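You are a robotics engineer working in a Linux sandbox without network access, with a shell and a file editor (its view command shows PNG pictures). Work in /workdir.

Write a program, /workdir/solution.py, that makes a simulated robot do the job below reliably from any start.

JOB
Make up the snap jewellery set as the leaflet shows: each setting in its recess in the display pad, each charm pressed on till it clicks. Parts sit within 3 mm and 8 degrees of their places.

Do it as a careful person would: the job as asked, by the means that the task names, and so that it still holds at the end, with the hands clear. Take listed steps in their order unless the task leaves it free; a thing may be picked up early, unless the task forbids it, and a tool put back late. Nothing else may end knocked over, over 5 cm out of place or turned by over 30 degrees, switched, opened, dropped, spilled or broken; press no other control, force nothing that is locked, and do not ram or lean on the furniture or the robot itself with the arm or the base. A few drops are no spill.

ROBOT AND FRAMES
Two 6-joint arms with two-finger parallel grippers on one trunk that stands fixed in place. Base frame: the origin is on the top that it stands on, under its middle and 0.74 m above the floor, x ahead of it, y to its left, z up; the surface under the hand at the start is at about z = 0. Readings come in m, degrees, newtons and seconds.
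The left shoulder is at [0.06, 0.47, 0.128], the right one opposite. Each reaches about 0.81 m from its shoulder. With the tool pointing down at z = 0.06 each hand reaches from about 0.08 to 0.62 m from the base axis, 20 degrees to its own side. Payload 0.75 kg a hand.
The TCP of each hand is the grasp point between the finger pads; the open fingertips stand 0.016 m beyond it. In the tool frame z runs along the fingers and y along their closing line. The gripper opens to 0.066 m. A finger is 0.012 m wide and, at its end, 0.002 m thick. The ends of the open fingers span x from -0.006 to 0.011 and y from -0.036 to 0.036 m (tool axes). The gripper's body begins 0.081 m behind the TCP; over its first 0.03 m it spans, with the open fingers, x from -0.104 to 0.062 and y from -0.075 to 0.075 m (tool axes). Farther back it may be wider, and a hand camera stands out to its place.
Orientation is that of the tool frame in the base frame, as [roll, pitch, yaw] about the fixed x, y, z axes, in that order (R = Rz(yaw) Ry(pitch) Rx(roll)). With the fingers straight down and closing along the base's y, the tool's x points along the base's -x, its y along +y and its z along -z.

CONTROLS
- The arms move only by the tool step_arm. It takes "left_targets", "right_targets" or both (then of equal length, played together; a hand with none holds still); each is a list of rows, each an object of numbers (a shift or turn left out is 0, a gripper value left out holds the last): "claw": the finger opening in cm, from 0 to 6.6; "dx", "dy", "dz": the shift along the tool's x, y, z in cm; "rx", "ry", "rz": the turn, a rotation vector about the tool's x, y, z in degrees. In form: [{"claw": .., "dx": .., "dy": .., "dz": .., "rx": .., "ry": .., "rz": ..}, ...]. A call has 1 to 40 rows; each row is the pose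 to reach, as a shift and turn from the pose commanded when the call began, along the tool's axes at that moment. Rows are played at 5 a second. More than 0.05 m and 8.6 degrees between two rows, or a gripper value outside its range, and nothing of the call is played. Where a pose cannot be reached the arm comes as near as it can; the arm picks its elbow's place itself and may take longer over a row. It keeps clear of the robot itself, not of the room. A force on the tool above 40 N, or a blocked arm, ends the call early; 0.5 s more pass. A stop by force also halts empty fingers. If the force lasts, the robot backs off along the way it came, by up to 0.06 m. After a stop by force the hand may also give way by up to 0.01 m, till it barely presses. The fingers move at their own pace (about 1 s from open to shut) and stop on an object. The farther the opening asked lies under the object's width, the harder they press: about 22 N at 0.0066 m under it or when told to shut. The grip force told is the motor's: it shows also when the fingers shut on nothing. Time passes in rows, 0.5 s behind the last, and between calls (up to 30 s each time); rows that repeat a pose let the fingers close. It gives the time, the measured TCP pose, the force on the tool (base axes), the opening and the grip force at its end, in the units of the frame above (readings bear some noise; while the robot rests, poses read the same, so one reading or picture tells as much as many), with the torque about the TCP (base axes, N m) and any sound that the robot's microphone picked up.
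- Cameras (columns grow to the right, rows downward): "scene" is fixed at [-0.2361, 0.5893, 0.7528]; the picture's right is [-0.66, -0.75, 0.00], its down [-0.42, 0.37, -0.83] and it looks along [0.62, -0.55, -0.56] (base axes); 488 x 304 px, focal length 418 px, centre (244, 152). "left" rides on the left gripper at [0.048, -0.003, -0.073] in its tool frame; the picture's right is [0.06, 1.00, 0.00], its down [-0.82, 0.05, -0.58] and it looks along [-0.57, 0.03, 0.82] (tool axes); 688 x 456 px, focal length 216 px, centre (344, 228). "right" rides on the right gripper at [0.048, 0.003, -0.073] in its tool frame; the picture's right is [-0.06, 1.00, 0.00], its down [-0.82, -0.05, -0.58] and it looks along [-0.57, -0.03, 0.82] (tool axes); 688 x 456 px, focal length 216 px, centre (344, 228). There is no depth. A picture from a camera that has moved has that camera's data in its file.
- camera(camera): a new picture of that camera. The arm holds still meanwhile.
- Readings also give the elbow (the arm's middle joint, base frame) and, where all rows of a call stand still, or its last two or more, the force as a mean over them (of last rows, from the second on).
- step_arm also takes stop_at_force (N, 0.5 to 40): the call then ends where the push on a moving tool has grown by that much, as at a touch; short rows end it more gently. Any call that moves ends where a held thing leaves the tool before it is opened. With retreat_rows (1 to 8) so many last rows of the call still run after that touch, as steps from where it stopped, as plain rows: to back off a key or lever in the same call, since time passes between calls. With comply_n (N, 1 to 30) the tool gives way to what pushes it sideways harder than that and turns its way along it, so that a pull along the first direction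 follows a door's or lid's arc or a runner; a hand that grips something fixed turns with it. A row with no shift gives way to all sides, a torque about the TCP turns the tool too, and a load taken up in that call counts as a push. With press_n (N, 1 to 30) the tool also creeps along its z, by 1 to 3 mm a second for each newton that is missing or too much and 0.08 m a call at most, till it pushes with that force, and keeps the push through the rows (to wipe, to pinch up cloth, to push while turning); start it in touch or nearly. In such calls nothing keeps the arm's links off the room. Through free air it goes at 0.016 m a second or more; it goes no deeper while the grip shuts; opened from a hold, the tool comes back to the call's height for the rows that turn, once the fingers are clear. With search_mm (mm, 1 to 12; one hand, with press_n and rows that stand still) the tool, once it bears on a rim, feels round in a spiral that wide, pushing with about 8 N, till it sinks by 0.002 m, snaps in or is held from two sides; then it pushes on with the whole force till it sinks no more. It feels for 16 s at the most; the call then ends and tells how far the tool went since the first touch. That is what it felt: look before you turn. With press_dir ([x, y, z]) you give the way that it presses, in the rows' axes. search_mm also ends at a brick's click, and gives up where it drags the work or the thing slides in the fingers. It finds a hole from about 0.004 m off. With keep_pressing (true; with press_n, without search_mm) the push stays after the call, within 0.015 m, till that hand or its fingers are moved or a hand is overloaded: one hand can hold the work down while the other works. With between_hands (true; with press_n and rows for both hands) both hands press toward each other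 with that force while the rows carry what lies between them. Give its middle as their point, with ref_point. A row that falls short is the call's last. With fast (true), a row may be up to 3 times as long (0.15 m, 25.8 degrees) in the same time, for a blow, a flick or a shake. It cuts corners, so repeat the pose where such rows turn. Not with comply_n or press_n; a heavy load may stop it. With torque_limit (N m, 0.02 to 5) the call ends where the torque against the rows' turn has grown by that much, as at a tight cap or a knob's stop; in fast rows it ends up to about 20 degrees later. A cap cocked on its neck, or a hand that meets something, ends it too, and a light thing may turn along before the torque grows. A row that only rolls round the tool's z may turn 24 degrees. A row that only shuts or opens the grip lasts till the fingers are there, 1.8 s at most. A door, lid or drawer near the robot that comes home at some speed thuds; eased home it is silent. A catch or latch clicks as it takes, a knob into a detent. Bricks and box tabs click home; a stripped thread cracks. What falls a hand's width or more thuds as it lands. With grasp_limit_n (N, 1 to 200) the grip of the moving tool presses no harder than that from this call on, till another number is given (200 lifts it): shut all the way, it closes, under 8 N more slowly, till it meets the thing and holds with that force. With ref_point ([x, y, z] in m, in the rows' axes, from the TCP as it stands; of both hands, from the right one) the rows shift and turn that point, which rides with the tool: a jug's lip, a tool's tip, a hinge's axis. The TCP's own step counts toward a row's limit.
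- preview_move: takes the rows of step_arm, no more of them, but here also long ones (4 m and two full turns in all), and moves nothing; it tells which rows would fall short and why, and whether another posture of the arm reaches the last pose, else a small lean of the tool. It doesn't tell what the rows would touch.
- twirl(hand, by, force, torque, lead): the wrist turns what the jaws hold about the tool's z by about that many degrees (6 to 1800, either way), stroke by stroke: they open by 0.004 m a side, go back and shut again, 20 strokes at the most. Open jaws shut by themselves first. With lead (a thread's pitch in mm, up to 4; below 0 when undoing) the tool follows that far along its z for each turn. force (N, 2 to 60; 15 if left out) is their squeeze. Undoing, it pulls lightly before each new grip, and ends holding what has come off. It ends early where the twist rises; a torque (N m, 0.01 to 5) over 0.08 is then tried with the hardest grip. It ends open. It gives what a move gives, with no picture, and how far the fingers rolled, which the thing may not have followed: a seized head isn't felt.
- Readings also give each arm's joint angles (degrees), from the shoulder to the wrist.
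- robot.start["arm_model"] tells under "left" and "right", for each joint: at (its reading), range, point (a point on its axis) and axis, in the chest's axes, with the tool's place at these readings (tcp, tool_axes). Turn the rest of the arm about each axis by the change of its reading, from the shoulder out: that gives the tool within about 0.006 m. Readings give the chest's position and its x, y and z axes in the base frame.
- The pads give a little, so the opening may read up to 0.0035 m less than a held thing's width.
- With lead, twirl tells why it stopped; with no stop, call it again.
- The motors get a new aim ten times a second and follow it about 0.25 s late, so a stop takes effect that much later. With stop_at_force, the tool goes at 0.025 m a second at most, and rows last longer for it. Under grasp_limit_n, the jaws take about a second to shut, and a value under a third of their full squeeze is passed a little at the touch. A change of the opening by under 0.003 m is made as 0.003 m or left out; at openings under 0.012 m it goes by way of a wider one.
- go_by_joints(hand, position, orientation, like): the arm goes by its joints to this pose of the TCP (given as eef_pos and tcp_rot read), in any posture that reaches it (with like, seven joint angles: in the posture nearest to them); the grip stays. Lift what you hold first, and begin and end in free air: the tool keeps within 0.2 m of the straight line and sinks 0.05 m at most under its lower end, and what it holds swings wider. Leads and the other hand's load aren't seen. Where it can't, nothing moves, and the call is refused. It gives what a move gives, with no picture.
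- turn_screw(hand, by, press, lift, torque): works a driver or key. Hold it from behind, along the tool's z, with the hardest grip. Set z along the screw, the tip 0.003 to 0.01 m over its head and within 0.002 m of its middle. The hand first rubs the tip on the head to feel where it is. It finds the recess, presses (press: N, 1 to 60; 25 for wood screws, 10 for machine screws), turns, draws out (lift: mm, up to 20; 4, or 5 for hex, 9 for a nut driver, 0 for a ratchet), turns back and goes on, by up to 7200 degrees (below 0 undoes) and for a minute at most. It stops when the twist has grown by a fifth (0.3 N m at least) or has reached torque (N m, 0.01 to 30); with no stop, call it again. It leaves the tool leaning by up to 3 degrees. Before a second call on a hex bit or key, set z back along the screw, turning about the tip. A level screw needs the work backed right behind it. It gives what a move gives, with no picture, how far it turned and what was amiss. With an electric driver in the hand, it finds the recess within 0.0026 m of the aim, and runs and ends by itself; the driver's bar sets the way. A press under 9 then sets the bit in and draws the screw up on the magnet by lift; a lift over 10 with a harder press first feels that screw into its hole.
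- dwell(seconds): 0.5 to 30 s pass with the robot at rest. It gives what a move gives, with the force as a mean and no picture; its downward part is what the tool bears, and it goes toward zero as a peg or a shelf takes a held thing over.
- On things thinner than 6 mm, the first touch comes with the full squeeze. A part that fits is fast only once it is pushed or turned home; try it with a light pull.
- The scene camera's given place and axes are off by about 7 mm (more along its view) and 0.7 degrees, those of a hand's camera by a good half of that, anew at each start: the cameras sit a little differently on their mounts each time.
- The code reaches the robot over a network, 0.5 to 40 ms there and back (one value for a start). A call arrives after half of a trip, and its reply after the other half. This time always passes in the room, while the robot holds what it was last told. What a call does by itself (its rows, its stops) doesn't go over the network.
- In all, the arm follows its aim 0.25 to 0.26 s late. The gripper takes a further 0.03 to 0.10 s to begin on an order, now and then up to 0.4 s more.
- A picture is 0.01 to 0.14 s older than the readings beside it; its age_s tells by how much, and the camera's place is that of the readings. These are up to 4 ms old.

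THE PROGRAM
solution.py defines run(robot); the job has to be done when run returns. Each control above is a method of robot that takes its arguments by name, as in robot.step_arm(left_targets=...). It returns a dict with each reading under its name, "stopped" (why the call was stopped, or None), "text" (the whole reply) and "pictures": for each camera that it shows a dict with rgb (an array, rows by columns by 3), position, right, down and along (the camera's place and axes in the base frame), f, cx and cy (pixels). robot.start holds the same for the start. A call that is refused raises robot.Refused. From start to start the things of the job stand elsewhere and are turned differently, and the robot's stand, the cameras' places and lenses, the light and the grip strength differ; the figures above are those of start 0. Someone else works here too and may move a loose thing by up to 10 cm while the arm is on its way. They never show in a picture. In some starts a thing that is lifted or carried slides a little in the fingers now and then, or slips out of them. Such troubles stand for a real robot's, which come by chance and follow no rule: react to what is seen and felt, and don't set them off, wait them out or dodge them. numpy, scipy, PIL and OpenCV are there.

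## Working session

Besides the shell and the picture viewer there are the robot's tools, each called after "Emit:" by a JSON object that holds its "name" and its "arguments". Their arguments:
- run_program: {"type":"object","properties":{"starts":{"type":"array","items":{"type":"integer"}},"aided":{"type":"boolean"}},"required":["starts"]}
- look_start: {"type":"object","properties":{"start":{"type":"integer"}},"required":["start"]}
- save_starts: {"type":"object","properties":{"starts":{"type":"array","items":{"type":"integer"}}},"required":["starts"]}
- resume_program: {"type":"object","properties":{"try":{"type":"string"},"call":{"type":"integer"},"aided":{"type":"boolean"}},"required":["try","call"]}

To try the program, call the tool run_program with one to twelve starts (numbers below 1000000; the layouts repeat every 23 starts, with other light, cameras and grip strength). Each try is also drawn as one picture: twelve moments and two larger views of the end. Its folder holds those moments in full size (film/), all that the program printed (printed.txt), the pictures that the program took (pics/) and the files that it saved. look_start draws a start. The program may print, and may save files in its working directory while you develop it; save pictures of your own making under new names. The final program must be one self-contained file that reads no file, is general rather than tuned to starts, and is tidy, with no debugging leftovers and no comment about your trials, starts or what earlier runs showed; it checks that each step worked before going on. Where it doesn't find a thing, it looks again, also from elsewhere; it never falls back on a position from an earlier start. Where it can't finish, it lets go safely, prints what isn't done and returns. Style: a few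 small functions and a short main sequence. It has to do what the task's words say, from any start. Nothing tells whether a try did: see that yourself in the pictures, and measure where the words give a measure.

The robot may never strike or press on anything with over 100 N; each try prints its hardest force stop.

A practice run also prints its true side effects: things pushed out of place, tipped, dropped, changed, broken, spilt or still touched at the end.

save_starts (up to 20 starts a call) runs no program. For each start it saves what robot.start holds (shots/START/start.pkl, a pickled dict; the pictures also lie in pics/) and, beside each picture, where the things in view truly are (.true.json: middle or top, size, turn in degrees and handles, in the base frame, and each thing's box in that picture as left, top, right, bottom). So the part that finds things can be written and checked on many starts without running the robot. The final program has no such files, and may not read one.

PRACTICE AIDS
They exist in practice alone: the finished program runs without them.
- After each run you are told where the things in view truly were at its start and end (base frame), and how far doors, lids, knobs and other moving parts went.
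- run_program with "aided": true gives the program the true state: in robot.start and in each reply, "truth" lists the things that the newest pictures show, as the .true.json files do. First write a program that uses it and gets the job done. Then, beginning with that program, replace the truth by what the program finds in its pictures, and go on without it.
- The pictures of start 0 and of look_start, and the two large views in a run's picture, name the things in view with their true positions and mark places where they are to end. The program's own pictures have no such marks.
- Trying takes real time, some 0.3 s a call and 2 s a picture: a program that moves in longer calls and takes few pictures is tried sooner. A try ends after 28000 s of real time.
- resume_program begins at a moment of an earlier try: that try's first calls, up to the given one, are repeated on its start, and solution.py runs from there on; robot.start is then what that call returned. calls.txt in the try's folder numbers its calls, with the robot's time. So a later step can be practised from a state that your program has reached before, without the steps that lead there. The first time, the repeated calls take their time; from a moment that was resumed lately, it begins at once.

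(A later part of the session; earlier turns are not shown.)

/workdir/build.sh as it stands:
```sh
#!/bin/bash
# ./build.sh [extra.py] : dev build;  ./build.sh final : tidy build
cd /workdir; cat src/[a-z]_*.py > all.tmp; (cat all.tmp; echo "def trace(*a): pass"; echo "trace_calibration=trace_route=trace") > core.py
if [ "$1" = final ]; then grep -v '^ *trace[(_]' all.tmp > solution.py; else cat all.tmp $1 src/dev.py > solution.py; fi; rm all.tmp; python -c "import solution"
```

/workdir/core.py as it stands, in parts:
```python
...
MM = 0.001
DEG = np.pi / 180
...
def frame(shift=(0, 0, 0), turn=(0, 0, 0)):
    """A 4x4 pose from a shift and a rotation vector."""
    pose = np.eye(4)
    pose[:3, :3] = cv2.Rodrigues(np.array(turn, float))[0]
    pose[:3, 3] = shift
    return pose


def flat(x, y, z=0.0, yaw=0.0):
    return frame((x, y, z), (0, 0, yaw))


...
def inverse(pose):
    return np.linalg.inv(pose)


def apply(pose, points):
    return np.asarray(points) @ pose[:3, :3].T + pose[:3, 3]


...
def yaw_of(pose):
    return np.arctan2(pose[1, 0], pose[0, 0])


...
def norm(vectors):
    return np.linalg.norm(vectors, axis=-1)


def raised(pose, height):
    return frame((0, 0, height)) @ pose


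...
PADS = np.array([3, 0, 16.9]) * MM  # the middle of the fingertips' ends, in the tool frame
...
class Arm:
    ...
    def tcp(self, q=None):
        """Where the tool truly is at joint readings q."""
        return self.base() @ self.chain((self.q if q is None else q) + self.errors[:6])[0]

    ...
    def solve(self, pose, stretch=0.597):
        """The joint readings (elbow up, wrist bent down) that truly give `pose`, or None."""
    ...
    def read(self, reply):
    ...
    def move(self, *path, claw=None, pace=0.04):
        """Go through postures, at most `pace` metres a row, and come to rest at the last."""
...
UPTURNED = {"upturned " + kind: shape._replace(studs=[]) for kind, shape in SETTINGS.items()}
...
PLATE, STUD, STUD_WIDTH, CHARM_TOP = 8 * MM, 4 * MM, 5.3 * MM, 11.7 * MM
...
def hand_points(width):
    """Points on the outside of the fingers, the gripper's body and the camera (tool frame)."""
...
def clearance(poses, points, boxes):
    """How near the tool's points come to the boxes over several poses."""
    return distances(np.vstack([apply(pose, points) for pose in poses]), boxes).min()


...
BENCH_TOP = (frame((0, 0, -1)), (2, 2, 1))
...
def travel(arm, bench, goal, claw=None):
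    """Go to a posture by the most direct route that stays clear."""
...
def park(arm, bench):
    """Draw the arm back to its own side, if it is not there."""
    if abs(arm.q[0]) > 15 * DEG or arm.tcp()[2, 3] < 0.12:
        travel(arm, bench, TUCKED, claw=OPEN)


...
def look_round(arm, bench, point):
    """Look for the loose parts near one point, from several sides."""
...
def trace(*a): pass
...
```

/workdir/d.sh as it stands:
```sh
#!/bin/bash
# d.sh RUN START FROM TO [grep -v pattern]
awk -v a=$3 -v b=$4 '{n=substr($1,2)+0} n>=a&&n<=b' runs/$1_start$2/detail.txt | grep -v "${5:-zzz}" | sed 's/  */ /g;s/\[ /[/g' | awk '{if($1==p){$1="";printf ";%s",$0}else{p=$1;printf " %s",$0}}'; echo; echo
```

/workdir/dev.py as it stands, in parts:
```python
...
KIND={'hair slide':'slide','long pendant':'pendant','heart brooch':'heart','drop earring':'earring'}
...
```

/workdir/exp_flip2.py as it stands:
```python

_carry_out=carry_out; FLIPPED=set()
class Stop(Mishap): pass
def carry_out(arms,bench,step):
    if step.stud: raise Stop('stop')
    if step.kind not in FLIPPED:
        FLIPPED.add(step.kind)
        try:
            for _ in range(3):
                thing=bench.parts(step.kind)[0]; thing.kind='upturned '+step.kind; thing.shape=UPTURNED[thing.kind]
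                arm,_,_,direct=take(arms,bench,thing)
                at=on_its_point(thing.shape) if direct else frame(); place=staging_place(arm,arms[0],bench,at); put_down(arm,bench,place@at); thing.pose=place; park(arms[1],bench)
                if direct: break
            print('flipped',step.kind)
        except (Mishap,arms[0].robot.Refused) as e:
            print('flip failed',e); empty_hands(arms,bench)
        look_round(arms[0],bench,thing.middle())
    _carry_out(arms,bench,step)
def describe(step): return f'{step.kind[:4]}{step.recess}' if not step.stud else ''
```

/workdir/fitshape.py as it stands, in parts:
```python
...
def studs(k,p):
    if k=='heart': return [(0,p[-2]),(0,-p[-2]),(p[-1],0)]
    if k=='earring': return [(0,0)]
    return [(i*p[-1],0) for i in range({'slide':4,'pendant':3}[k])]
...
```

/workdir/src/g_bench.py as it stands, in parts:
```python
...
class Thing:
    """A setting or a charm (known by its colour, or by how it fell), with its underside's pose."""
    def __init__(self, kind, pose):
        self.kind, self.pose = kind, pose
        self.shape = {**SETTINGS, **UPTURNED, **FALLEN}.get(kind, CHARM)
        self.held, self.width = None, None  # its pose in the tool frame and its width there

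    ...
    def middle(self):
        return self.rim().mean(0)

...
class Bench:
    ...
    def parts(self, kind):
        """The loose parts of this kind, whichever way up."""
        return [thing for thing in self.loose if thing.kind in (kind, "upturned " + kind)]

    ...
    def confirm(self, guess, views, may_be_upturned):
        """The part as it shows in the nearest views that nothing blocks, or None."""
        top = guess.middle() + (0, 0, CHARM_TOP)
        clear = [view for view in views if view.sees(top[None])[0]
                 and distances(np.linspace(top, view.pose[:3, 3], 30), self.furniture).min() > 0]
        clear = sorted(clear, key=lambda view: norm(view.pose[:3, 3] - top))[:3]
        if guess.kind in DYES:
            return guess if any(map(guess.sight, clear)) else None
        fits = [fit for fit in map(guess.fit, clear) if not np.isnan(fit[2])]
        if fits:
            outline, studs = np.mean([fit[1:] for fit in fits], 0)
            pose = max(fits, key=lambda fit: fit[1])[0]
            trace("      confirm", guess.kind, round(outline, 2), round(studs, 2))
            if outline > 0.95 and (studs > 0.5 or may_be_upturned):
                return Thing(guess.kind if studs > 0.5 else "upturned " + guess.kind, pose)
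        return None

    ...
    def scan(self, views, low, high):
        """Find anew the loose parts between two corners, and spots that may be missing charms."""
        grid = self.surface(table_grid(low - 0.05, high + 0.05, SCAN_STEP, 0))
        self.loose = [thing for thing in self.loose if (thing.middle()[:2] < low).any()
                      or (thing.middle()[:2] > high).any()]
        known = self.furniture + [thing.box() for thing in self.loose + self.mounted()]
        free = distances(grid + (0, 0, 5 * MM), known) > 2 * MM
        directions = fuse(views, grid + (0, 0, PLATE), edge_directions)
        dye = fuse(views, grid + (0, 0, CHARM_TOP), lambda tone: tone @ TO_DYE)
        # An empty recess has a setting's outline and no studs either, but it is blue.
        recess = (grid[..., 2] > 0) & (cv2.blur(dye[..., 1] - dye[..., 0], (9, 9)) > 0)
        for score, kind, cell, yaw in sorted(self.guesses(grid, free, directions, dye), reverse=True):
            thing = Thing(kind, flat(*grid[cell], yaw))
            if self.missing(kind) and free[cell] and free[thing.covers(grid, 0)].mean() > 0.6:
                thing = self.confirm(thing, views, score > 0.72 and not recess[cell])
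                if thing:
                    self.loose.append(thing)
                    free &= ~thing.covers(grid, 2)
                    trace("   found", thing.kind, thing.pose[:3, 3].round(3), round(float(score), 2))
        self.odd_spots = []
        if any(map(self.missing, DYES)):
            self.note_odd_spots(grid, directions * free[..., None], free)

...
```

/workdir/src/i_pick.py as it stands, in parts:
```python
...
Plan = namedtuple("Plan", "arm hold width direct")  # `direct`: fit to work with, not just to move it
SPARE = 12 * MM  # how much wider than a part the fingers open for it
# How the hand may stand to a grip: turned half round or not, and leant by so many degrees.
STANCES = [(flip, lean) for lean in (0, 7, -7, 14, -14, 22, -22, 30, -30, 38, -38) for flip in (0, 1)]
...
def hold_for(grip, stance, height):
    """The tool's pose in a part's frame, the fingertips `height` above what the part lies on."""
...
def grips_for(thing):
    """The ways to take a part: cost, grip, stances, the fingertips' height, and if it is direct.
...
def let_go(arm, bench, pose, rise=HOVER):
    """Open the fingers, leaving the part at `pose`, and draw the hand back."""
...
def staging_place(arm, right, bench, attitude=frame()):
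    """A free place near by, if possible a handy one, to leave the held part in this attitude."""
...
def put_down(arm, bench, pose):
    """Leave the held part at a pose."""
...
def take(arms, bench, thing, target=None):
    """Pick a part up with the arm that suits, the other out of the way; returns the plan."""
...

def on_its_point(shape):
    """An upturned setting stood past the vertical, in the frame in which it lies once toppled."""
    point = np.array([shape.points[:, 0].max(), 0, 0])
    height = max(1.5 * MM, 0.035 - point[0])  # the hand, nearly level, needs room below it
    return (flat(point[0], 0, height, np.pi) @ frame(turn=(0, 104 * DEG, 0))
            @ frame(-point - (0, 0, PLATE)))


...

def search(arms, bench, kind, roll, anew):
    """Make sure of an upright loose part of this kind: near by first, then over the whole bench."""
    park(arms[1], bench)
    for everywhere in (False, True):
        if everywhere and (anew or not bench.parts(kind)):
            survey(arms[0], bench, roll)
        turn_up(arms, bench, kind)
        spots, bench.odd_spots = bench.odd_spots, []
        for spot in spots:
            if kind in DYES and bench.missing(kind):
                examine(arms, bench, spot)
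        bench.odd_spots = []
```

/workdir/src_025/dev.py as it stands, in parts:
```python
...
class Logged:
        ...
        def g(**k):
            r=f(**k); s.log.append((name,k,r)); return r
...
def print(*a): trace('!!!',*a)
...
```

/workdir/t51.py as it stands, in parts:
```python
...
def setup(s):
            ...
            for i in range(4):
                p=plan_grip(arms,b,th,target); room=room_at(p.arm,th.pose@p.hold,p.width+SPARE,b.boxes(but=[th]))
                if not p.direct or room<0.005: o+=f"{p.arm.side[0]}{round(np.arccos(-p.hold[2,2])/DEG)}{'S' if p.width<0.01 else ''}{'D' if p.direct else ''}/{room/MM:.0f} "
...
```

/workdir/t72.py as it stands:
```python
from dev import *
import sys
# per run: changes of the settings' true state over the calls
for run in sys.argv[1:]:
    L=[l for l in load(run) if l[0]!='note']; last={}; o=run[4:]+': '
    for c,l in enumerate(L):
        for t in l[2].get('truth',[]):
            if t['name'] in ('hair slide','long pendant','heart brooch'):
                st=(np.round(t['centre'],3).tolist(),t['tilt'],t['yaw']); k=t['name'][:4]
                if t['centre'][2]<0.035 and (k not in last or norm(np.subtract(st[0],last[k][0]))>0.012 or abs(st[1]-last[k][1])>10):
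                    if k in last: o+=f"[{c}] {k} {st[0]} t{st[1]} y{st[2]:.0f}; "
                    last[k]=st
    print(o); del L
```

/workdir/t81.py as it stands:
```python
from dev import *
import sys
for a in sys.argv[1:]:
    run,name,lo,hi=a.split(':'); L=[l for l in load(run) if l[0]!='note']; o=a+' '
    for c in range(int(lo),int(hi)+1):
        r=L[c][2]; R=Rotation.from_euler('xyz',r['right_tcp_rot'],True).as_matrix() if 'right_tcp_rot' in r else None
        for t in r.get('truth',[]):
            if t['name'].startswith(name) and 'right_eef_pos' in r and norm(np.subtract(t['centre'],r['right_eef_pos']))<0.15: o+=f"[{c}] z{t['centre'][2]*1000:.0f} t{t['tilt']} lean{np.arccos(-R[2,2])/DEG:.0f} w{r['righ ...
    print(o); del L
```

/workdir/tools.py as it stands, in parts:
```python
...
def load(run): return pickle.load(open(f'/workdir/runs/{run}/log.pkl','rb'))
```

Emit:
{"name": "run_program", "arguments": {"starts": [3,4,21,12,17,20], "aided": true}}

```text
start 3: the program ran to its end; ended at 942 s after 539 calls; force stops 0; side effects: none; picture: runs/027_start3/film.png
truly, at the start (base frame, m): hair slide middle [0.222, -0.027, 0.006], turned 177.0 degrees; long pendant middle [0.404, 0.07, 0.006], turned -86.0 degrees; heart brooch middle [0.363, 0.003, 0.006], turned -90.0 degrees; drop earring middle [0.221, 0.066, 0.006], turned -175.0 degrees; drop earring middle [0.317, 0.07, 0.006], turned -85.0 degrees; pink snap charm middle [0.236, -0.247, 0.006], turned 5.0 degrees; white snap charm middle [0.563, -0.443, 0.006], turned -141.0 degrees; blue snap charm middle [0.357, -0.348, 0.006], turned 81.0 degrees; pink snap charm middle [0.391, -0.502, 0.006], turned 146.0 degrees; green snap charm middle [0.177, -0.238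, 0.006], turned -85.0 degrees; white snap charm middle [0.318, -0.381, 0.006], turned -126.0 degrees; pink snap charm middle [0.472, -0.347, 0.006], turned -164.0 degrees; blue snap charm middle [0.213, -0.172, 0.006], turned -20.0 degrees; green snap charm middle [0.233, -0.375, 0.006], turned 79.0 degrees; white snap charm middle [0.318, -0.463, 0.006], turned 45.0 degrees; yellow snap charm middle [0.172, -0.352, 0.006], turned 44.0 degrees
truly, at the end (base frame, m): hair slide middle [0.427, -0.226, 0.021], turned -90.0 degrees; long pendant middle [0.352, -0.19, 0.021], turned -90.0 degrees; heart brooch middle [0.411, -0.117, 0.021], turned -90.0 degrees; drop earring middle [0.335, -0.252, 0.021], turned -91.0 degrees; drop earring middle [0.335, -0.128, 0.021], turned -90.0 degrees; pink snap charm middle [0.236, -0.247, 0.006], turned 5.0 degrees; white snap charm middle [0.563, -0.443, 0.006], turned -141.0 degrees; blue snap charm middle [0.357, -0.348, 0.006], turned 81.0 degrees; pink snap charm middle [0.391, -0.502, 0.006], turned 146.0 degrees; green snap charm middle [0.177, -0.238, 0.006], turned -85.0 degrees; white snap charm middle [0.318, -0.381, 0.006], turned -126.0 degrees; pink snap charm middle [0.472, -0.347, 0.006], turned -164.0 degrees; blue snap charm middle [0.213, -0.172, 0.006], turned -20.0 degrees; green snap charm middle [0.233, -0.375, 0.006], turned 79.0 degrees; white snap charm middle [0.318, -0.463, 0.006], turned 45.0 degrees; yellow snap charm middle [0.172, -0.352, 0.006], turned 44.0 degrees
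82 flipped slide
95 upturned slide [ 0.169 -0.018  0.   ] -28
116 upturned slide [ 0.194 -0.051  0.   ] 122
212 flipped pendant
224 upturned pendant [0.219 0.003 0.   ] 169
308 flipped heart
320 upturned heart [ 0.289 -0.003  0.   ] -41
343 upturned heart [ 0.284 -0.016  0.   ] -11
446 flipped earring
458 upturned earring [ 0.288 -0.017  0.   ] -19
538 Giving up: stop
539 Not done: ; ; ; ; ; ; ; ; ; ; ; 
real 1516 cpu 117 calls 679

start 4: the program ran to its end; ended at 918 s after 522 calls; force stops 0; side effects: none; picture: runs/027_start4/film.png
truly, at the start (base frame, m): hair slide middle [0.404, 0.003, 0.006], turned 95.0 degrees; long pendant middle [0.223, -0.009, 0.006], turned 26.0 degrees; heart brooch middle [0.317, 0.024, 0.006], turned 95.0 degrees; drop earring middle [0.056, -0.195, 0.006], turned 89.0 degrees; drop earring middle [0.185, -0.402, 0.006], turned 104.0 degrees; pink snap charm middle [0.119, -0.099, 0.006], turned 75.0 degrees; white snap charm middle [0.107, -0.306, 0.006], turned 79.0 degrees; blue snap charm middle [0.122, -0.213, 0.006], turned -123.0 degrees; pink snap charm middle [0.279, -0.476, 0.006], turned 69.0 degrees; green snap charm middle [0.36, -0.393, 0.006], turned -94.0 degrees; white snap charm middle [0.231, -0.34, 0.006], turned -88.0 degrees; pink snap charm middle [0.395, -0.293, 0.006], turned -70.0 degrees; blue snap charm middle [0.42, -0.223, 0.006], turned -5.0 degrees; green snap charm middle [0.176, -0.45, 0.006], turned 0.0 degrees; white snap charm middle [0.283, -0.371, 0.006], turned -97.0 degrees; yellow snap charm middle [0.374, -0.351, 0.006], turned 10.0 degrees
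truly, at the end (base frame, m): hair slide middle [0.327, -0.226, 0.021], turned -91.0 degrees; long pendant middle [0.252, -0.19, 0.021], turned -91.0 degrees; heart brooch middle [0.311, -0.118, 0.021], turned -90.0 degrees; drop earring middle [0.236, -0.128, 0.021], turned -90.0 degrees; drop earring middle [0.235, -0.252, 0.021], turned -87.0 degrees; pink snap charm middle [0.119, -0.099, 0.006], turned 75.0 degrees; white snap charm middle [0.107, -0.306, 0.006], turned 79.0 degrees; blue snap charm middle [0.122, -0.213, 0.006], turned -123.0 degrees; pink snap charm middle [0.279, -0.476, 0.006], turned 69.0 degrees; green snap charm middle [0.36, -0.393, 0.006], turned -94.0 degrees; white snap charm middle [0.231, -0.34, 0.006], turned -88.0 degrees; pink snap charm middle [0.395, -0.293, 0.006], turned -70.0 degrees; blue snap charm middle [0.42, -0.223, 0.006], turned -5.0 degrees; green snap charm middle [0.176, -0.45, 0.006], turned 0.0 degrees; white snap charm middle [0.283, -0.371, 0.006], turned -97.0 degrees; yellow snap charm middle [0.374, -0.351, 0.006], turned 10.0 degrees
81 flipped slide
93 upturned slide [ 0.363 -0.439  0.   ] 156
169 flipped pendant
183 pend1: it is no longer there
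202 pend1: it does not show between the fingers
221 pend1: it does not show between the fingers
268 pend1: it is no longer there
278 pend1: it is no longer there
320 upturned pendant [0.23  0.021 0.   ] -179
342 upturned pendant [0.199 0.03  0.   ] -29
395 flip failed something is in the way of the fingers
446 flipped earring
458 upturned earring [ 0.304 -0.403  0.   ] -55
521 Giving up: stop
522 Not done: ; ; ; ; ; ; ; ; ; ; ; 
real 1568 cpu 157 calls 690

start 21: the program ran to its end; ended at 990 s after 573 calls; force stops 0; side effects: none; picture: runs/027_start21/film.png
truly, at the start (base frame, m): hair slide middle [0.495, 0.055, 0.006], turned -87.0 degrees; long pendant middle [0.398, 0.065, 0.006], turned -95.0 degrees; heart brooch middle [0.401, -0.007, 0.006], turned 68.0 degrees; drop earring middle [0.308, 0.061, 0.006], turned 136.0 degrees; drop earring middle [0.277, -0.006, 0.006], turned 87.0 degrees; pink snap charm middle [0.236, -0.31, 0.006], turned -23.0 degrees; white snap charm middle [0.495, -0.151, 0.006], turned -56.0 degrees; blue snap charm middle [0.305, -0.414, 0.006], turned 43.0 degrees; green snap charm middle [0.155, -0.346, 0.006], turned 115.0 degrees; white snap charm middle [0.237, -0.13, 0.006], turned 96.0 degrees; blue snap charm middle [0.433, -0.436, 0.006], turned -155.0 degrees; green snap charm middle [0.469, -0.395, 0.006], turned 19.0 degrees; white snap charm middle [0.128, -0.301, 0.006], turned -95.0 degrees; yellow snap charm middle [0.258, -0.204, 0.006], turned -69.0 degrees; yellow snap charm middle [0.182, -0.283, 0.006], turned 18.0 degrees; moulding base plate middle [0.375, 0.374, 0.033], turned -90.0 degrees
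truly, at the end (base frame, m): hair slide middle [0.427, -0.226, 0.021], turned -90.0 degrees; long pendant middle [0.352, -0.19, 0.021], turned -89.0 degrees; heart brooch middle [0.411, -0.119, 0.021], turned -91.0 degrees; drop earring middle [0.335, -0.252, 0.021], turned -89.0 degrees; drop earring middle [0.335, -0.128, 0.021], turned -90.0 degrees; pink snap charm middle [0.236, -0.31, 0.006], turned -23.0 degrees; white snap charm middle [0.495, -0.151, 0.006], turned -56.0 degrees; blue snap charm middle [0.305, -0.414, 0.006], turned 43.0 degrees; green snap charm middle [0.155, -0.346, 0.006], turned 115.0 degrees; white snap charm middle [0.237, -0.13, 0.006], turned 96.0 degrees; blue snap charm middle [0.433, -0.436, 0.006], turned -155.0 degrees; green snap charm middle [0.469, -0.395, 0.006], turned 19.0 degrees; white snap charm middle [0.128, -0.301, 0.006], turned -95.0 degrees; yellow snap charm middle [0.258, -0.204, 0.006], turned -69.0 degrees; yellow snap charm middle [0.182, -0.283, 0.006], turned 18.0 degrees; moulding base plate middle [0.375, 0.374, 0.033], turned -90.0 degrees
112 flipped slide
124 upturned slide [0.214 0.001 0.   ] 158
147 upturned slide [ 0.195 -0.036  0.   ] 52
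240 flipped pendant
252 upturned pendant [ 0.222 -0.013  0.   ] 178
276 upturned pendant [0.234 0.01  0.   ] 169
347 flipped heart
359 upturned heart [0.221 0.005 0.   ] 160
467 flipped earring
479 upturned earring [0.256 0.028 0.   ] -37
501 upturned earring [0.253 0.026 0.   ] 25
572 Giving up: stop
573 Not done: ; ; ; ; ; ; ; ; ; ; ; 
real 1629 cpu 117 calls 716

start 12: the program ran to its end; ended at 1009 s after 584 calls; force stops 0; side effects: none; picture: runs/027_start12/film.png
truly, at the start (base frame, m): hair slide middle [0.465, 0.014, 0.006], turned -82.0 degrees; long pendant middle [0.367, 0.064, 0.006], turned -100.0 degrees; heart brooch middle [0.364, -0.022, 0.006], turned -103.0 degrees; drop earring middle [0.243, 0.065, 0.006], turned 63.0 degrees; drop earring middle [0.254, -0.026, 0.006], turned -22.0 degrees; pink snap charm middle [0.227, -0.115, 0.006], turned -38.0 degrees; white snap charm middle [0.073, -0.337, 0.006], turned -18.0 degrees; blue snap charm middle [0.263, -0.355, 0.006], turned -146.0 degrees; pink snap charm middle [0.151, -0.307, 0.006], turned 113.0 degrees; green snap charm middle [0.192, -0.389, 0.006], turned -22.0 degrees; white snap charm middle [0.199, -0.178, 0.006], turned -176.0 degrees; pink snap charm middle [0.234, -0.299, 0.006], turned -137.0 degrees; blue snap charm middle [0.494, -0.086, 0.006], turned 147.0 degrees; green snap charm middle [0.305, -0.332, 0.006], turned 166.0 degrees; white snap charm middle [0.499, -0.474, 0.006], turned -179.0 degrees; yellow snap charm middle [0.49, -0.238, 0.006], turned -113.0 degrees
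truly, at the end (base frame, m): hair slide middle [0.427, -0.226, 0.021], turned -90.0 degrees; long pendant middle [0.352, -0.191, 0.021], turned -90.0 degrees; heart brooch middle [0.411, -0.118, 0.021], turned -90.0 degrees; drop earring middle [0.335, -0.252, 0.021], turned -90.0 degrees; drop earring middle [0.335, -0.129, 0.021], turned -90.0 degrees; pink snap charm middle [0.227, -0.115, 0.006], turned -38.0 degrees; white snap charm middle [0.073, -0.337, 0.006], turned -18.0 degrees; blue snap charm middle [0.263, -0.355, 0.006], turned -146.0 degrees; pink snap charm middle [0.151, -0.307, 0.006], turned 113.0 degrees; green snap charm middle [0.192, -0.389, 0.006], turned -22.0 degrees; white snap charm middle [0.199, -0.178, 0.006], turned -176.0 degrees; pink snap charm middle [0.234, -0.299, 0.006], turned -137.0 degrees; blue snap charm middle [0.494, -0.086, 0.006], turned 147.0 degrees; green snap charm middle [0.305, -0.332, 0.006], turned 166.0 degrees; white snap charm middle [0.499, -0.474, 0.006], turned -179.0 degrees; yellow snap charm middle [0.49, -0.238, 0.006], turned -113.0 degrees
97 flipped slide
109 upturned slide [ 0.212 -0.03   0.   ] -171
190 flipped pendant
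202 upturned pendant [ 0.21  -0.017  0.   ] 177
228 upturned pendant [ 0.221 -0.031  0.   ] 127
250 upturned pendant [ 0.207 -0.047  0.   ] 97
272 upturned pendant [ 0.186 -0.067  0.   ] 105
298 upturned pendant [ 0.232 -0.07   0.   ] -156
325 upturned pendant [ 0.159 -0.094  0.   ] 25
414 flipped heart
426 upturned heart [0.336 0.002 0.   ] -14
496 flipped earring
508 upturned earring [0.221 0.041 0.   ] 161
583 Giving up: stop
584 Not done: ; ; ; ; ; ; ; ; ; ; ; 
real 1576 cpu 131 calls 739

start 17: the program ran to its end; ended at 944 s after 508 calls; force stops 0; side effects: none; picture: runs/027_start17/film.png
truly, at the start (base frame, m): hair slide middle [0.495, -0.002, 0.006], turned -86.0 degrees; long pendant middle [0.414, 0.023, 0.006], turned -36.0 degrees; heart brooch middle [0.113, 0.048, 0.006], turned 150.0 degrees; drop earring middle [0.116, -0.072, 0.006], turned 0.0 degrees; drop earring middle [0.205, 0.014, 0.006], turned -75.0 degrees; pink snap charm middle [0.39, -0.431, 0.006], turned 85.0 degrees; white snap charm middle [0.496, -0.322, 0.006], turned 165.0 degrees; blue snap charm middle [0.147, -0.271, 0.006], turned 109.0 degrees; pink snap charm middle [0.194, -0.554, 0.006], turned -120.0 degrees; green snap charm middle [0.22, -0.054, 0.006], turned 112.0 degrees; white snap charm middle [0.18, -0.446, 0.006], turned -134.0 degrees; pink snap charm middle [0.512, -0.444, 0.006], turned 26.0 degrees; blue snap charm middle [0.279, -0.424, 0.006], turned 135.0 degrees; green snap charm middle [0.489, -0.203, 0.006], turned 66.0 degrees; white snap charm middle [0.432, -0.567, 0.006], turned -15.0 degrees; yellow snap charm middle [0.355, -0.4, 0.006], turned -90.0 degrees
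truly, at the end (base frame, m): hair slide middle [0.197, -0.118, 0.013], turned 31.0 degrees; long pendant middle [0.414, 0.023, 0.006], turned -36.0 degrees; heart brooch middle [0.113, 0.048, 0.006], turned 150.0 degrees; drop earring middle [0.116, -0.072, 0.006], turned 0.0 degrees; drop earring middle [0.205, 0.014, 0.006], turned -75.0 degrees; pink snap charm middle [0.39, -0.431, 0.006], turned 85.0 degrees; white snap charm middle [0.496, -0.322, 0.006], turned 165.0 degrees; blue snap charm middle [0.147, -0.271, 0.006], turned 109.0 degrees; pink snap charm middle [0.194, -0.554, 0.006], turned -120.0 degrees; green snap charm middle [0.22, -0.054, 0.006], turned 112.0 degrees; white snap charm middle [0.18, -0.446, 0.006], turned -134.0 degrees; pink snap charm middle [0.512, -0.444, 0.006], turned 26.0 degrees; blue snap charm middle [0.279, -0.424, 0.006], turned 135.0 degrees; green snap charm middle [0.489, -0.203, 0.006], turned 66.0 degrees; white snap charm middle [0.432, -0.567, 0.006], turned -15.0 degrees; yellow snap charm middle [0.355, -0.4, 0.006], turned -90.0 degrees
80 flipped slide
92 upturned slide [0.282 0.027 0.   ] -32
116 upturned slide [ 0.162 -0.136  0.   ] 27
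122 slid0: the fingers did not close on it
187 slid0: it was not found
251 slid0: it was not found
315 slid0: it was not found
379 slid0: it was not found
443 slid0: it was not found
507 slid0: it was not found
507 Giving up: 7 attempts were in vain
508 Not done: slid0; pend1; hear2; earr3; earr4; ; ; ; ; ; ; ; ; ; ; ; 
real 1662 cpu 366 calls 743

start 20: the program ran to its end; ended at 1171 s after 697 calls; force stops 0; side effects: none; picture: runs/027_start20/film.png
truly, at the start (base frame, m): hair slide middle [0.494, 0.025, 0.006], turned -77.0 degrees; long pendant middle [0.365, 0.054, 0.006], turned -94.0 degrees; heart brooch middle [0.403, -0.016, 0.006], turned -87.0 degrees; drop earring middle [0.182, -0.111, 0.006], turned -116.0 degrees; drop earring middle [0.5, -0.092, 0.006], turned -55.0 degrees; pink snap charm middle [0.493, -0.404, 0.006], turned -178.0 degrees; white snap charm middle [0.499, -0.464, 0.006], turned -81.0 degrees; blue snap charm middle [0.287, -0.4, 0.006], turned 42.0 degrees; pink snap charm middle [0.158, -0.345, 0.006], turned -38.0 degrees; green snap charm middle [0.203, -0.177, 0.006], turned -20.0 degrees; white snap charm middle [0.438, -0.441, 0.006], turned 70.0 degrees; pink snap charm middle [0.308, -0.532, 0.006], turned 176.0 degrees; blue snap charm middle [0.485, -0.155, 0.006], turned 91.0 degrees; green snap charm middle [0.21, -0.359, 0.006], turned -98.0 degrees; white snap charm middle [0.219, -0.228, 0.006], turned 105.0 degrees; yellow snap charm middle [0.47, -0.342, 0.006], turned -34.0 degrees
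truly, at the end (base frame, m): hair slide middle [0.427, -0.226, 0.021], turned -90.0 degrees; long pendant middle [0.352, -0.19, 0.021], turned -91.0 degrees; heart brooch middle [0.411, -0.119, 0.021], turned -90.0 degrees; drop earring middle [0.335, -0.252, 0.021], turned -91.0 degrees; drop earring middle [0.336, -0.127, 0.021], turned -91.0 degrees; pink snap charm middle [0.493, -0.404, 0.006], turned -178.0 degrees; white snap charm middle [0.499, -0.464, 0.006], turned -81.0 degrees; blue snap charm middle [0.287, -0.4, 0.006], turned 42.0 degrees; pink snap charm middle [0.158, -0.345, 0.006], turned -38.0 degrees; green snap charm middle [0.203, -0.177, 0.006], turned -20.0 degrees; white snap charm middle [0.438, -0.441, 0.006], turned 70.0 degrees; pink snap charm middle [0.308, -0.532, 0.006], turned 176.0 degrees; blue snap charm middle [0.485, -0.155, 0.006], turned 91.0 degrees; green snap charm middle [0.21, -0.359, 0.006], turned -98.0 degrees; white snap charm middle [0.219, -0.228, 0.006], turned 105.0 degrees; yellow snap charm middle [0.47, -0.342, 0.006], turned -34.0 degrees
101 flipped slide
124 slid0: it and its place do not both show
146 upturned slide [ 0.438 -0.353  0.   ] 180
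168 upturned slide [ 0.394 -0.429  0.   ] 60
191 upturned slide [ 0.427 -0.456  0.   ] 132
212 upturned slide [ 0.387 -0.444  0.   ] -47
234 upturned slide [ 0.435 -0.41   0.   ] -100
263 upturned slide [ 0.454 -0.372  0.   ] -163
285 upturned slide [ 0.441 -0.383  0.   ] -133
369 flipped pendant
381 upturned pendant [0.299 0.008 0.   ] 143
474 flipped heart
486 upturned heart [ 0.339 -0.009  0.   ] -48
507 upturned heart [ 0.33  -0.012  0.   ] -18
515 hear2: stopped in row 7 (right hand): the held thing left the tool
558 upturned heart [ 0.298 -0.004  0.   ] -18
609 flip failed the fingers did not close on it
696 Giving up: stop
697 Not done: ; ; ; ; ; ; ; ; ; ; ; 
real 1951 cpu 174 calls 901
```

```bash
cd /workdir && timeout 500 python t72.py 027_start17 027_start20 027_start12 027_start4 | sed 's/0\././g;s/, / /g'; python t81.py 027_start17:hair:117:123 027_start12:long:203:272 027_start20:hair:168:212 | sed 's/lean/l/g'; ./d.sh 027 20 100 125 "fit"; ./d.sh 027 4 168 222 "fit\|found \(pink\|white\|blue\|green\|yellow\)"
```

```text
start17: [60] hair [.32 -.005 .02] t2 y-28; [61] hair [.318 -.007 .006] t0 y-28; [79] hair [.316 -.005 .006] t180 y-31; [105] hair [.2 -.122 .023] t177 y27; [107] hair [.199 -.125 .006] t180 y27; [120] hair [.205 -.135 .013] t90 y23; [122] hair [.197 -.119 .014] t85 y31; 
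start20: [78] hair [.297 -.011 .022] t2 y-18; [79] hair [.296 -.008 .006] t0 y-17; [100] hair [.273 .014 .006] t180 y-19; [128] hair [.38 -.346 .02] t177 y-180; [129] hair [.376 -.347 .006] t179 y-180; [158] hair [.406 -.382 .024] t177 y60; [159] hair [.4 -.383 .006] t180 y60; [173] hair [.402 -.385 .006] t160 y61; [184] hair [.382 -.416 .006] t161 y132; [202] hair [.406 -.47 .023] t162 y-48; [203] hair [.402 -.471 .006] t160 y-48; [227] hair [.413 -.448 .006] t160 y-100; [250] hair [.396 -.379 .006] t180 y-163; [275] hair [.399 -.408 .02] t177 y-133; [276] hair [.395 -.409 .006] t180 y-133; [303] hair [.358 -.391 .006] t0 y148; [321] hair [.428 -.226 .029] t1 y-90; [349] long [.298 .01 .02] t2 y-93; [350] long [.297 .012 .006] t0 y-93; [368] long [.253 .031 .006] t180 y-126; [404] long [.291 .014 .006] t0 y-72; [427] long [.355 -.189 .029] t1 y-90; [454] hear [.345 -.01 .02] t1 y63; [456] hear [.343 -.013 .006] t0 y63; [471] hear [.36 -.021 .028] t104 y-117; [473] hear [.328 -.014 .006] t180 y-138; [497] hear [.323 -.009 .021] t179 y-108; [498] hear [.322 -.012 .006] t180 y-108; [515] hear [.291 -.004 .006] t180 y-109; [572] hear [.298 .002 .029] t76 y72; [574] hear [.278 .01 .006] t0 y78; [592] hear [.412 -.116 .03] t1 y-90; 
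start12: [77] hair [.156 -.108 .018] t1 y-81; [78] hair [.156 -.105 .006] t0 y-81; [96] hair [.159 -.047 .006] t180 y-170; [124] hair [.163 -.057 .006] t0 y177; [143] hair [.429 -.227 .03] t1 y-90; [167] long [.198 -.011 .02] t2 y-40; [168] long [.197 -.009 .006] t1 y-40; [189] long [.173 -.023 .006] t161 y-92; [221] long [.196 -.015 .006] t180 y-143; [239] long [.194 -.021 .021] t178 y-174; [241] long [.196 -.024 .006] t180 y-173; [265] long [.172 -.045 .006] t180 y-164; [291] long [.197 -.091 .006] t161 y-65; [309] long [.181 -.083 .022] t159 y115; [310] long [.18 -.087 .006] t161 y115; [343] long [.165 -.072 .006] t0 y9; [363] long [.354 -.189 .03] t1 y-90; [383] hear [.345 -.008 .021] t2 y77; [384] hear [.343 -.01 .006] t0 y77; [411] hear [.363 -.014 .027] t105 y-102; [413] hear [.344 -.01 .006] t180 y-103; [441] hear [.364 -.016 .029] t77 y76; [443] hear [.338 -.009 .006] t0 y70; [464] hear [.411 -.117 .03] t1 y-90; 
start4: [61] hair [.318 -.425 .02] t3 y155; [62] hair [.312 -.426 .006] t0 y155; [80] hair [.334 -.447 .006] t180 y157; [108] hair [.372 -.477 .006] t0 y-75; [126] hair [.329 -.226 .03] t1 y-90; [147] long [.239 -.007 .021] t2 y-124; [148] long [.238 -.01 .006] t0 y-124; [168] long [.213 -.004 .006] t180 y-87; [332] long [.241 -.008 .02] t178 y62; [333] long [.24 -.011 .006] t179 y62; [357] long [.199 -.006 .006] t0 y95; [382] long [.253 -.189 .03] t1 y-90; [415] hear [.311 -.117 .03] t1 y-90; 
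027_start17:hair:117:123 [117] z6 t180 l40 w66 F-0; [119] z6 t180 l41 w40 F1; [120] z13 t90 l40 w40 F1; [121] z13 t90 l40 w40 F1; [122] z14 t85 l40 w9 F-1; [123] z14 t85 l39 w9 F2; 
027_start12:long:203:272 [203] z6 t161 l53 w66 F0; [205] z6 t161 l52 w41 F-1; [206] z6 t161 l52 w41 F-0; [207] z6 t161 l52 w41 F1; [208] z6 t161 l52 w41 F-1; [209] z6 t161 l52 w41 F-1; [210] z6 t161 l52 w41 F0; [211] z6 t161 l52 w41 F1; [212] z6 t161 l52 w28 F-0; [214] z39 t162 l52 w28 F0; [215] z78 t77 l50 w28 F-1; [217] z60 t77 l49 w28 F-1; [218] z62 t77 l50 w28 F-1; [219] z45 t77 l50 w28 F3; [220] z45 t77 l51 w28 F2; [221] z6 t180 l50 w37 F-1; [222] z6 t180 l50 w37 F-0; [229] z6 t180 l2 w66 F-1; [231] z6 t180 l4 w38 F1; [232] z6 t180 l2 w38 F1; [233] z6 t180 l2 w38 F0; [234] z6 t180 l2 w25 F0; [236] z66 t179 l1 w25 F-2; [237] z63 t179 l1 w25 F-1; [239] z21 t178 l4 w25 F1; [240] z21 t178 l4 w25 F-1; [241] z6 t180 l2 w25 F4; [242] z6 t180 l2 w25 F4; [243] z6 t180 l2 w34 F0; [244] z6 t180 l2 w34 F-2; [251] z6 t180 l40 w66 F-1; [253] z6 t180 l42 w41 F2; [254] z6 t180 l40 w41 F2; [255] z6 t180 l40 w41 F-0; [256] z6 t180 l40 w28 F-1; [258] z50 t180 l40 w28 F-2; [259] z66 t77 l63 w28 F0; [261] z55 t77 l63 w28 F-2; [262] z56 t77 l63 w28 F-0; [263] z45 t77 l63 w28 F7; [264] z45 t77 l63 w28 F2; [265] z6 t180 l63 w37 F-0; [266] z6 t180 l63 w37 F-2; 
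027_start20:hair:168:212 [169] z6 t180 l36 w66 F-1; [171] z6 t180 l37 w40 F1; [172] z6 t180 l38 w40 F0; [173] z6 t160 l37 w40 F1; [174] z6 t160 l36 w40 F0; [175] z6 t161 l37 w27 F-1; [177] z51 t161 l36 w27 F-2; [178] z83 t77 l60 w27 F-0; [180] z71 t79 l57 w27 F-0; [181] z73 t79 l58 w27 F-1; [182] z58 t77 l62 w27 F10; [183] z58 t77 l62 w27 F2; [184] z6 t161 l61 w36 F0; [185] z6 t161 l61 w36 F0; [192] z6 t161 l5 w66 F0; [194] z6 t161 l6 w40 F0; [195] z6 t161 l4 w40 F-0; [196] z6 t161 l4 w40 F0; [197] z6 t160 l4 w26 F2; [199] z65 t160 l4 w26 F-2; [200] z65 t160 l5 w26 F-1; [202] z23 t162 l6 w26 F1; [203] z6 t160 l4 w26 F4; [204] z6 t160 l4 w26 F2; [205] z6 t161 l4 w35 F-0; [206] z6 t161 l4 w35 F-2; 
 [101] !!! flipped slide [107] confirm heart 1.3 0.19; confirm pendant 1.28 1.03; found pendant [0.354 0.052 0. ] 0.92; confirm slide 1.31 0.54; found slide [0.252 0.023 0. ] 0.78; confirm heart 1.05 0.2; confirm heart 1.06 0.81; found heart [0.437 -0.019 0. ] 0.72; confirm earring 1.31 0.24; slide right True 0 27 [0.252 0.023 0. ] [112] land 0.0 0.2 0.3 [115] grip -1.4 [-2.2 -0.2 0.8] [118] held [-0. 0. 0.] [-0. -0. -0.] [120] held [-0. 0. 0.] [0. -0. -0.] [122] held [0. -0. -0.] [-0. 0. 0.] [124] held [0. 0. 0.] [0. -0. -0.]; !!! slid0: it and its place do not both show

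 [169] !!! flipped pendant [175] confirm pendant 1.42 0.41; found upturned pendant [0.228 0.024 0. ] 0.85; confirm heart 1.42 0.13; found upturned heart [0.306 -0.087 0.018] 0.82 [181] confirm pendant 1.39 0.52; found pendant [0.229 0.022 0. ] 0.87; confirm heart 1.44 0.17; found upturned heart [0.306 -0.086 0.018] 0.8; pendant right True 0 27 [0.229 0.022 0. ] [183] !!! pend1: it is no longer there [185] leaflet 0.57 [0.432 -0.161] 0.7 [191] confirm pendant 1.36 0.51; found pendant [0.229 0.022 0. ] 0.86; confirm heart 1.45 0.16; found upturned heart [0.307 -0.087 0.018] 0.8; pendant right True 0 27 [0.229 0.022 0. ] [197] land 0.0 -1.5 -0.1 [199] land -0.9 0.9 0.3 [202] !!! pend1: it does not show between the fingers [207] leaflet 0.57 [0.432 -0.155] -0.7 [213] confirm pendant 1.37 0.5; found pendant [0.229 0.022 0. ] 0.85; confirm heart 1.45 0.18; found upturned heart [0.306 -0.086 0.018] 0.8; pendant right True 0 28 [0.229 0.022 0. ] [218] land 0.0 -0.3 0.7 [221] !!! pend1: it does not show between the fingers
```

```bash
cd /workdir && cat > t83.py <<'E'
from dev import *
import sys
for run in sys.argv[1:]:
    L=[l for l in load(run) if l[0]!='note']; o=run+': '
    for c in range(2,len(L)):
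        a,b=L[c-1][2],L[c][2]
        if 'right_grip_width' not in a or 'right_grip_width' not in b or b['right_grip_width']-a['right_grip_width']<0.004: continue
        for t in a.get('truth',[]):
            if t['name'] in KIND and 60<t['tilt']<120 and t['centre'][2]>0.018:
                R=Rotation.from_euler('xyz',a['right_tcp_rot'],True).as_matrix(); d=-R[:2,2]/norm(R[:2,2])
                u=min([u for u in b['truth'] if u['name']==t['name']],key=lambda u:norm(np.subtract(u['centre'],t['centre'])))
                m=np.subtract(u['centre'],t['centre'])[:2]*1000
                o+=f"{t['name'][:4]} l{np.arccos(-R[2,2])/DEG:.0f} t{t['tilt']}>{u['tilt']} fw{m@d:.0f} sd{np.cross(d,m):.0f} F{L[c-2][2]['right_contact_force'][2]:.0f}; "
    print(o); del L
E
python t83.py 027_start12 027_start20 027_start21 027_start3 027_start4 2>/dev/null
```

```text
027_start12: hair l63 t103>180 fw50 sd2 F1; hair l63 t77>0 fw55 sd-8 F7; long l63 t103>161 fw34 sd7 F2; long l51 t77>180 fw57 sd14 F3; long l63 t77>180 fw50 sd9 F7; long l62 t77>161 fw52 sd-27 F7; long l64 t77>0 fw47 sd2 F9; hear l65 t105>180 fw19 sd-0 F5; hear l63 t77>0 fw27 sd-1 F2; drop l63 t102>170 fw11 sd1 F2; drop l64 t68>0 fw22 sd2 F1; 
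027_start20: hair l67 t104>180 fw48 sd-7 F3; hair l62 t77>161 fw65 sd17 F10; hair l66 t75>160 fw54 sd-40 F8; hair l51 t77>180 fw70 sd11 F9; hair l60 t72>0 fw51 sd-4 F3; long l60 t104>180 fw33 sd-1 F6; long l53 t76>0 fw39 sd-6 F6; hear l67 t104>180 fw32 sd5 F6; hear l67 t76>0 fw21 sd-4 F6; 
027_start21: hair l66 t105>160 fw40 sd9 F1; hair l51 t76>180 fw60 sd5 F5; hair l64 t77>0 fw53 sd0 F6; long l64 t104>180 fw32 sd0 F5; long l64 t76>161 fw45 sd32 F3; long l65 t76>0 fw40 sd10 F5; hear l63 t102>180 fw20 sd-1 F3; hear l51 t76>0 fw28 sd4 F6; drop l50 t104>170 fw11 sd-1 F1; drop l63 t67>0 fw19 sd6 F1; 
027_start3: hair l65 t103>180 fw50 sd5 F5; hair l51 t76>0 fw54 sd0 F5; long l64 t104>180 fw33 sd7 F5; long l66 t75>0 fw36 sd1 F5; hear l66 t103>180 fw41 sd1 F7; hear l65 t77>0 fw28 sd-3 F4; drop l64 t101>170 fw16 sd-1 F0; drop l65 t67>0 fw23 sd-13 F1; 
027_start4: hair l66 t105>180 fw47 sd6 F8; hair l60 t77>0 fw57 sd7 F11; long l67 t103>180 fw32 sd7 F5; long l67 t76>0 fw39 sd8 F8; drop l60 t103>159 fw11 sd1 F1; drop l50 t72>0 fw33 sd-5 F1; 
```

```bash
cd /workdir && python - <<'E'
def sub(f,a,b,n=1):
    s=open(f).read(); assert s.count(a)==n,(f,a,s.count(a)); open(f,'w').write(s.replace(a,b))
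f='src/g_bench.py'
sub(f,'''        self.held, self.width = None, None''','''        self.spare = (24 if kind in UPTURNED else 12) * MM  # how much wider the fingers open for it
        self.held, self.width = None, None''')
sub(f,'''            if outline > 0.95 and (studs > 0.5 or may_be_upturned):
                return Thing(guess.kind if studs > 0.5 else "upturned " + guess.kind, pose)
''','''            upright = studs > 0.45 + 0.06 * len(guess.shape.studs)
            if outline > 0.95 and (upright or may_be_upturned):
                return Thing(guess.kind if upright else "upturned " + guess.kind, pose)
''')
sub(f,'''        # An empty recess has a setting's outline and no studs either, but it is blue.
        recess = (grid[..., 2] > 0) & (cv2.blur(dye[..., 1] - dye[..., 0], (9, 9)) > 0)
''','')
sub(f,'''                thing = self.confirm(thing, views, score > 0.72 and not recess[cell])
''','''                # An outline without studs that lies square on the pad is that of an empty recess.
                recess = grid[cell][2] > 0 and abs(np.sin(2 * (yaw - yaw_of(self.pad)))) < 0.35
                thing = self.confirm(thing, views, score > 0.72 and not recess)
''')
f='src/i_pick.py'
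sub(f,'''SPARE = 12 * MM  # how much wider than a part the fingers open for it
''','')
s=open(f).read().replace('SPARE','thing.spare')
a=s.index('def on_its_point('); b=s.index('def search(')
s=s[:a]+'''def on_its_point(shape, angle=104 * DEG):
    """An upturned setting turned up about its point, in the frame in which it lies at 180 degrees."""
    point = np.array([shape.points[:, 0].max(), 0, 0])
    height = max(MM, 0.035 - point[0])  # the hand, nearly level, needs room below it
    return flat(point[0], 0, height, np.pi) @ frame(turn=(0, angle, 0)) @ frame(-point - (0, 0, PLATE))


def lay_over(arm, bench):
    """Stand the held setting on its point, past the vertical, and lay it on its back.

    It swivels between the fingertips as they go down and the hand comes upright.
    """
    thing, way = arm.load, []
    place = staging_place(arm, arm, bench, on_its_point(thing.shape))
    standing = place @ on_its_point(thing.shape) @ inverse(thing.held)
    slant = np.arctan2(-standing[2, 0], -standing[2, 2])
    for share in np.linspace(0, 1, 6):
        pose = place @ on_its_point(thing.shape, (104 + 64 * share) * DEG) @ inverse(thing.held)
        pose[:3, :3], tips = (standing @ frame(turn=(0, share * slant, 0)))[:3, :3], apply(pose, PADS)
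        way.append(arm.solve(frame(tips - apply(pose, PADS)) @ pose))
    travel(arm, bench, arm.solve(raised(standing, 0.03)))
    arm.move(*(q for q in way if q is not None), pace=0.008)
    let_go(arm, bench, place)


def turn_up(arms, bench, kind):
    """Turn over the settings of this kind that, at a second look too, lie on their studs."""
    for looks in range(6):
        thing = next((thing for thing in bench.parts(kind) if thing.kind in UPTURNED), None)
        if thing is None:
            return
        if looks:
            trace("!!! upturned", kind, thing.pose[:3, 3].round(3), round(yaw_of(thing.pose) / DEG))
            plan = take(arms, bench, thing)
            if plan.direct:
                lay_over(plan.arm, bench)
            else:
                put_down(plan.arm, bench, staging_place(plan.arm, arms[0], bench))
                park(arms[1], bench)
        look_round(arms[0], bench, thing.middle())


'''+s[b:]
open(f,'w').write(s)
sub('exp_flip2.py','''                at=on_its_point(thing.shape) if direct else frame(); place=staging_place(arm,arms[0],bench,at); put_down(arm,bench,place@at); thing.pose=place; park(arms[1],bench)
''','''                lay_over(arm,bench) if direct else put_down(arm,bench,staging_place(arm,arms[0],bench))
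                park(arms[1],bench)
''')
E
./build.sh exp_flip2.py; sed -i 's/p.width+SPARE/p.width+th.spare/' t51.py; cat > t84.py <<'E'
from t51 import *
arms,b=setup(12); A=arms[0]; b.loose=[]
core.travel=lambda *a:0; core.let_go=lambda *a:0
def mv(*way,**k):
    for q in way: T=A.tcp(q); print((apply(T,PADS)/MM).round(),round(np.arccos(-T[2,2])/DEG),(q/DEG).round(),round(clearance([T],hand_points(.04)[-60:][hand_points(.04)[-60:,2]<-.02],[BENCH_TOP])/MM))
A.move=mv
for k,st in (('slide',0),('pendant',1),('earring',0),('heart',1)):
    th=Thing('upturned '+k,flat(.2,-.1)); _,g,S,h,_=next(grips_for(th)); th.held=inverse(hold_for(g,S[st],h)); th.width=g[3]*MM; A.load=th; print(k); lay_over(A,b)
E
python t84.py | sed 's/  */ /g'
```

```text
slide
[232. -86. 86.] 50 [ 85. 3. 128. -74. 41. -69.] 69
[216. -96. 80.] 40 [ 84. 1. 126. -54. 40. -87.] 88
[ 202. -104. 70.] 30 [ 82. 1. 123. -36. 42. -104.] 98
[ 190. -111. 56.] 20 [ 79. 3. 120. -21. 45. -118.] 92
[ 181. -116. 39.] 10 [ 76. 7. 117. -9. 50. -129.] 82/workdir/t84.py:5: RuntimeWarning: invalid value encountered in arccos
  for q in way: T=A.tcp(q); print((apply(T,PADS)/MM).round(),round(np.arccos(-T[2,2])/DEG),(q/DEG).round(),round(clearance([T],hand_points(.04)[-60:][hand_points(.04)[-60:,2]<-.02],[BENCH_TOP])/MM))
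Traceback (most recent call last):
  File "/workdir/t84.py", line 8, in <module>
    th=Thing('upturned '+k,flat(.2,-.1)); _,g,S,h,_=next(grips_for(th)); th.held=inverse(hold_for(g,S[st],h)); th.width=g[3]*MM; A.load=th; print(k); lay_over(A,b)
                                                                                                                                                      ~~~~~~~~^^^^^
  File "/workdir/core.py", line 1427, in lay_over
    arm.move(*(q for q in way if q is not None), pace=0.008)
    ~~~~~~~~^^^^^^^^^^^^^^^^^^^^^^^^^^^^^^^^^^^^^^^^^^^^^^^^
  File "/workdir/t84.py", line 5, in mv
    for q in way: T=A.tcp(q); print((apply(T,PADS)/MM).round(),round(np.arccos(-T[2,2])/DEG),(q/DEG).round(),round(clearance([T],hand_points(.04)[-60:][hand_points(.04)[-60:,2]<-.02],[BENCH_TOP])/MM))
                                                               ~~~~~^^^^^^^^^^^^^^^^^^^^^^^^
ValueError: cannot convert float NaN to integer
```

```bash
cd /workdir && python - <<'E'
def sub(f,a,b,n=1):
    s=open(f).read(); assert s.count(a)==n,(f,a,s.count(a)); open(f,'w').write(s.replace(a,b))
f='src/i_pick.py'
sub(f,'''    It swivels between the fingertips as they go down and the hand comes upright.
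''','''    A short one is left to topple. A long one would bounce, so it swivels between the fingertips
    as they go down and the hand comes upright.
''')
sub(f,'''    for share in np.linspace(0, 1, 6):
        pose = place @ on_its_point(thing.shape, (104 + 64 * share) * DEG) @ inverse(thing.held)
        pose[:3, :3], tips = (standing @ frame(turn=(0, share * slant, 0)))[:3, :3], apply(pose, PADS)
        way.append(arm.solve(frame(tips - apply(pose, PADS)) @ pose))
''','''    for share in np.linspace(0, 1, 6) if thing.shape.points.max() > 0.06 else [0]:
        rigid = place @ on_its_point(thing.shape, (104 + 66 * share) * DEG) @ inverse(thing.held)
        hand = standing @ frame(turn=(0, slant * share ** 2, 0))
        way.append(arm.solve(frame(apply(rigid, PADS) - apply(hand, PADS)) @ hand))
''')
sub(f,'height = max(MM, 0.035 - point[0])','height = max(0, 0.035 - point[0])')
sub('t84.py','np.arccos(-T[2,2])','np.arccos(min(1,-T[2,2]))')
sub('exp_flip2.py',"    if step.stud: raise Stop('stop')","    if step.recess>1: raise Stop('stop')")
E
./build.sh exp_flip2.py; python t84.py | sed 's/  */ /g'
```

```text
slide
[232. -86. 85.] 50 [ 85. 4. 129. -74. 41. -68.] 68
[216. -96. 79.] 48 [ 87. 2. 130. -71. 41. -69.] 66
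[ 201. -104. 68.] 42 [ 87. 2. 130. -61. 40. -77.] 71
[ 189. -111. 54.] 32 [ 85. 2. 128. -43. 39. -94.] 81
[ 180. -117. 36.] 18 [ 79. 5. 122. -20. 43. -117.] 73
[ 175. -120. 17.] 0 [ 72. 12. 113. -0. 54. -138.] 64
pendant
[ 230. -108. 62.] 64 [ 94. 22. 117. -70. 73. 137.] 49
[ 216. -108. 57.] 61 [ 95. 21. 117. -67. 72. 136.] 49
[ 204. -108. 50.] 54 [ 95. 19. 117. -60. 68. 131.] 56
[ 194. -108. 40.] 41 [ 91. 15. 116. -49. 61. 120.] 64
[ 186. -108. 27.] 23 [ 83. 13. 114. -29. 54. 100.] 64
[ 181. -108. 14.] 0 [ 71. 15. 110. 0. 55. 71.] 61
earring
[ 217. -108. 30.] 50 [ 92. 20. 117. -60. 63. -49.] 12
heart
[ 244. -108. 34.] 64 [ 91. 26. 118. -73. 70. 141.] 22
```

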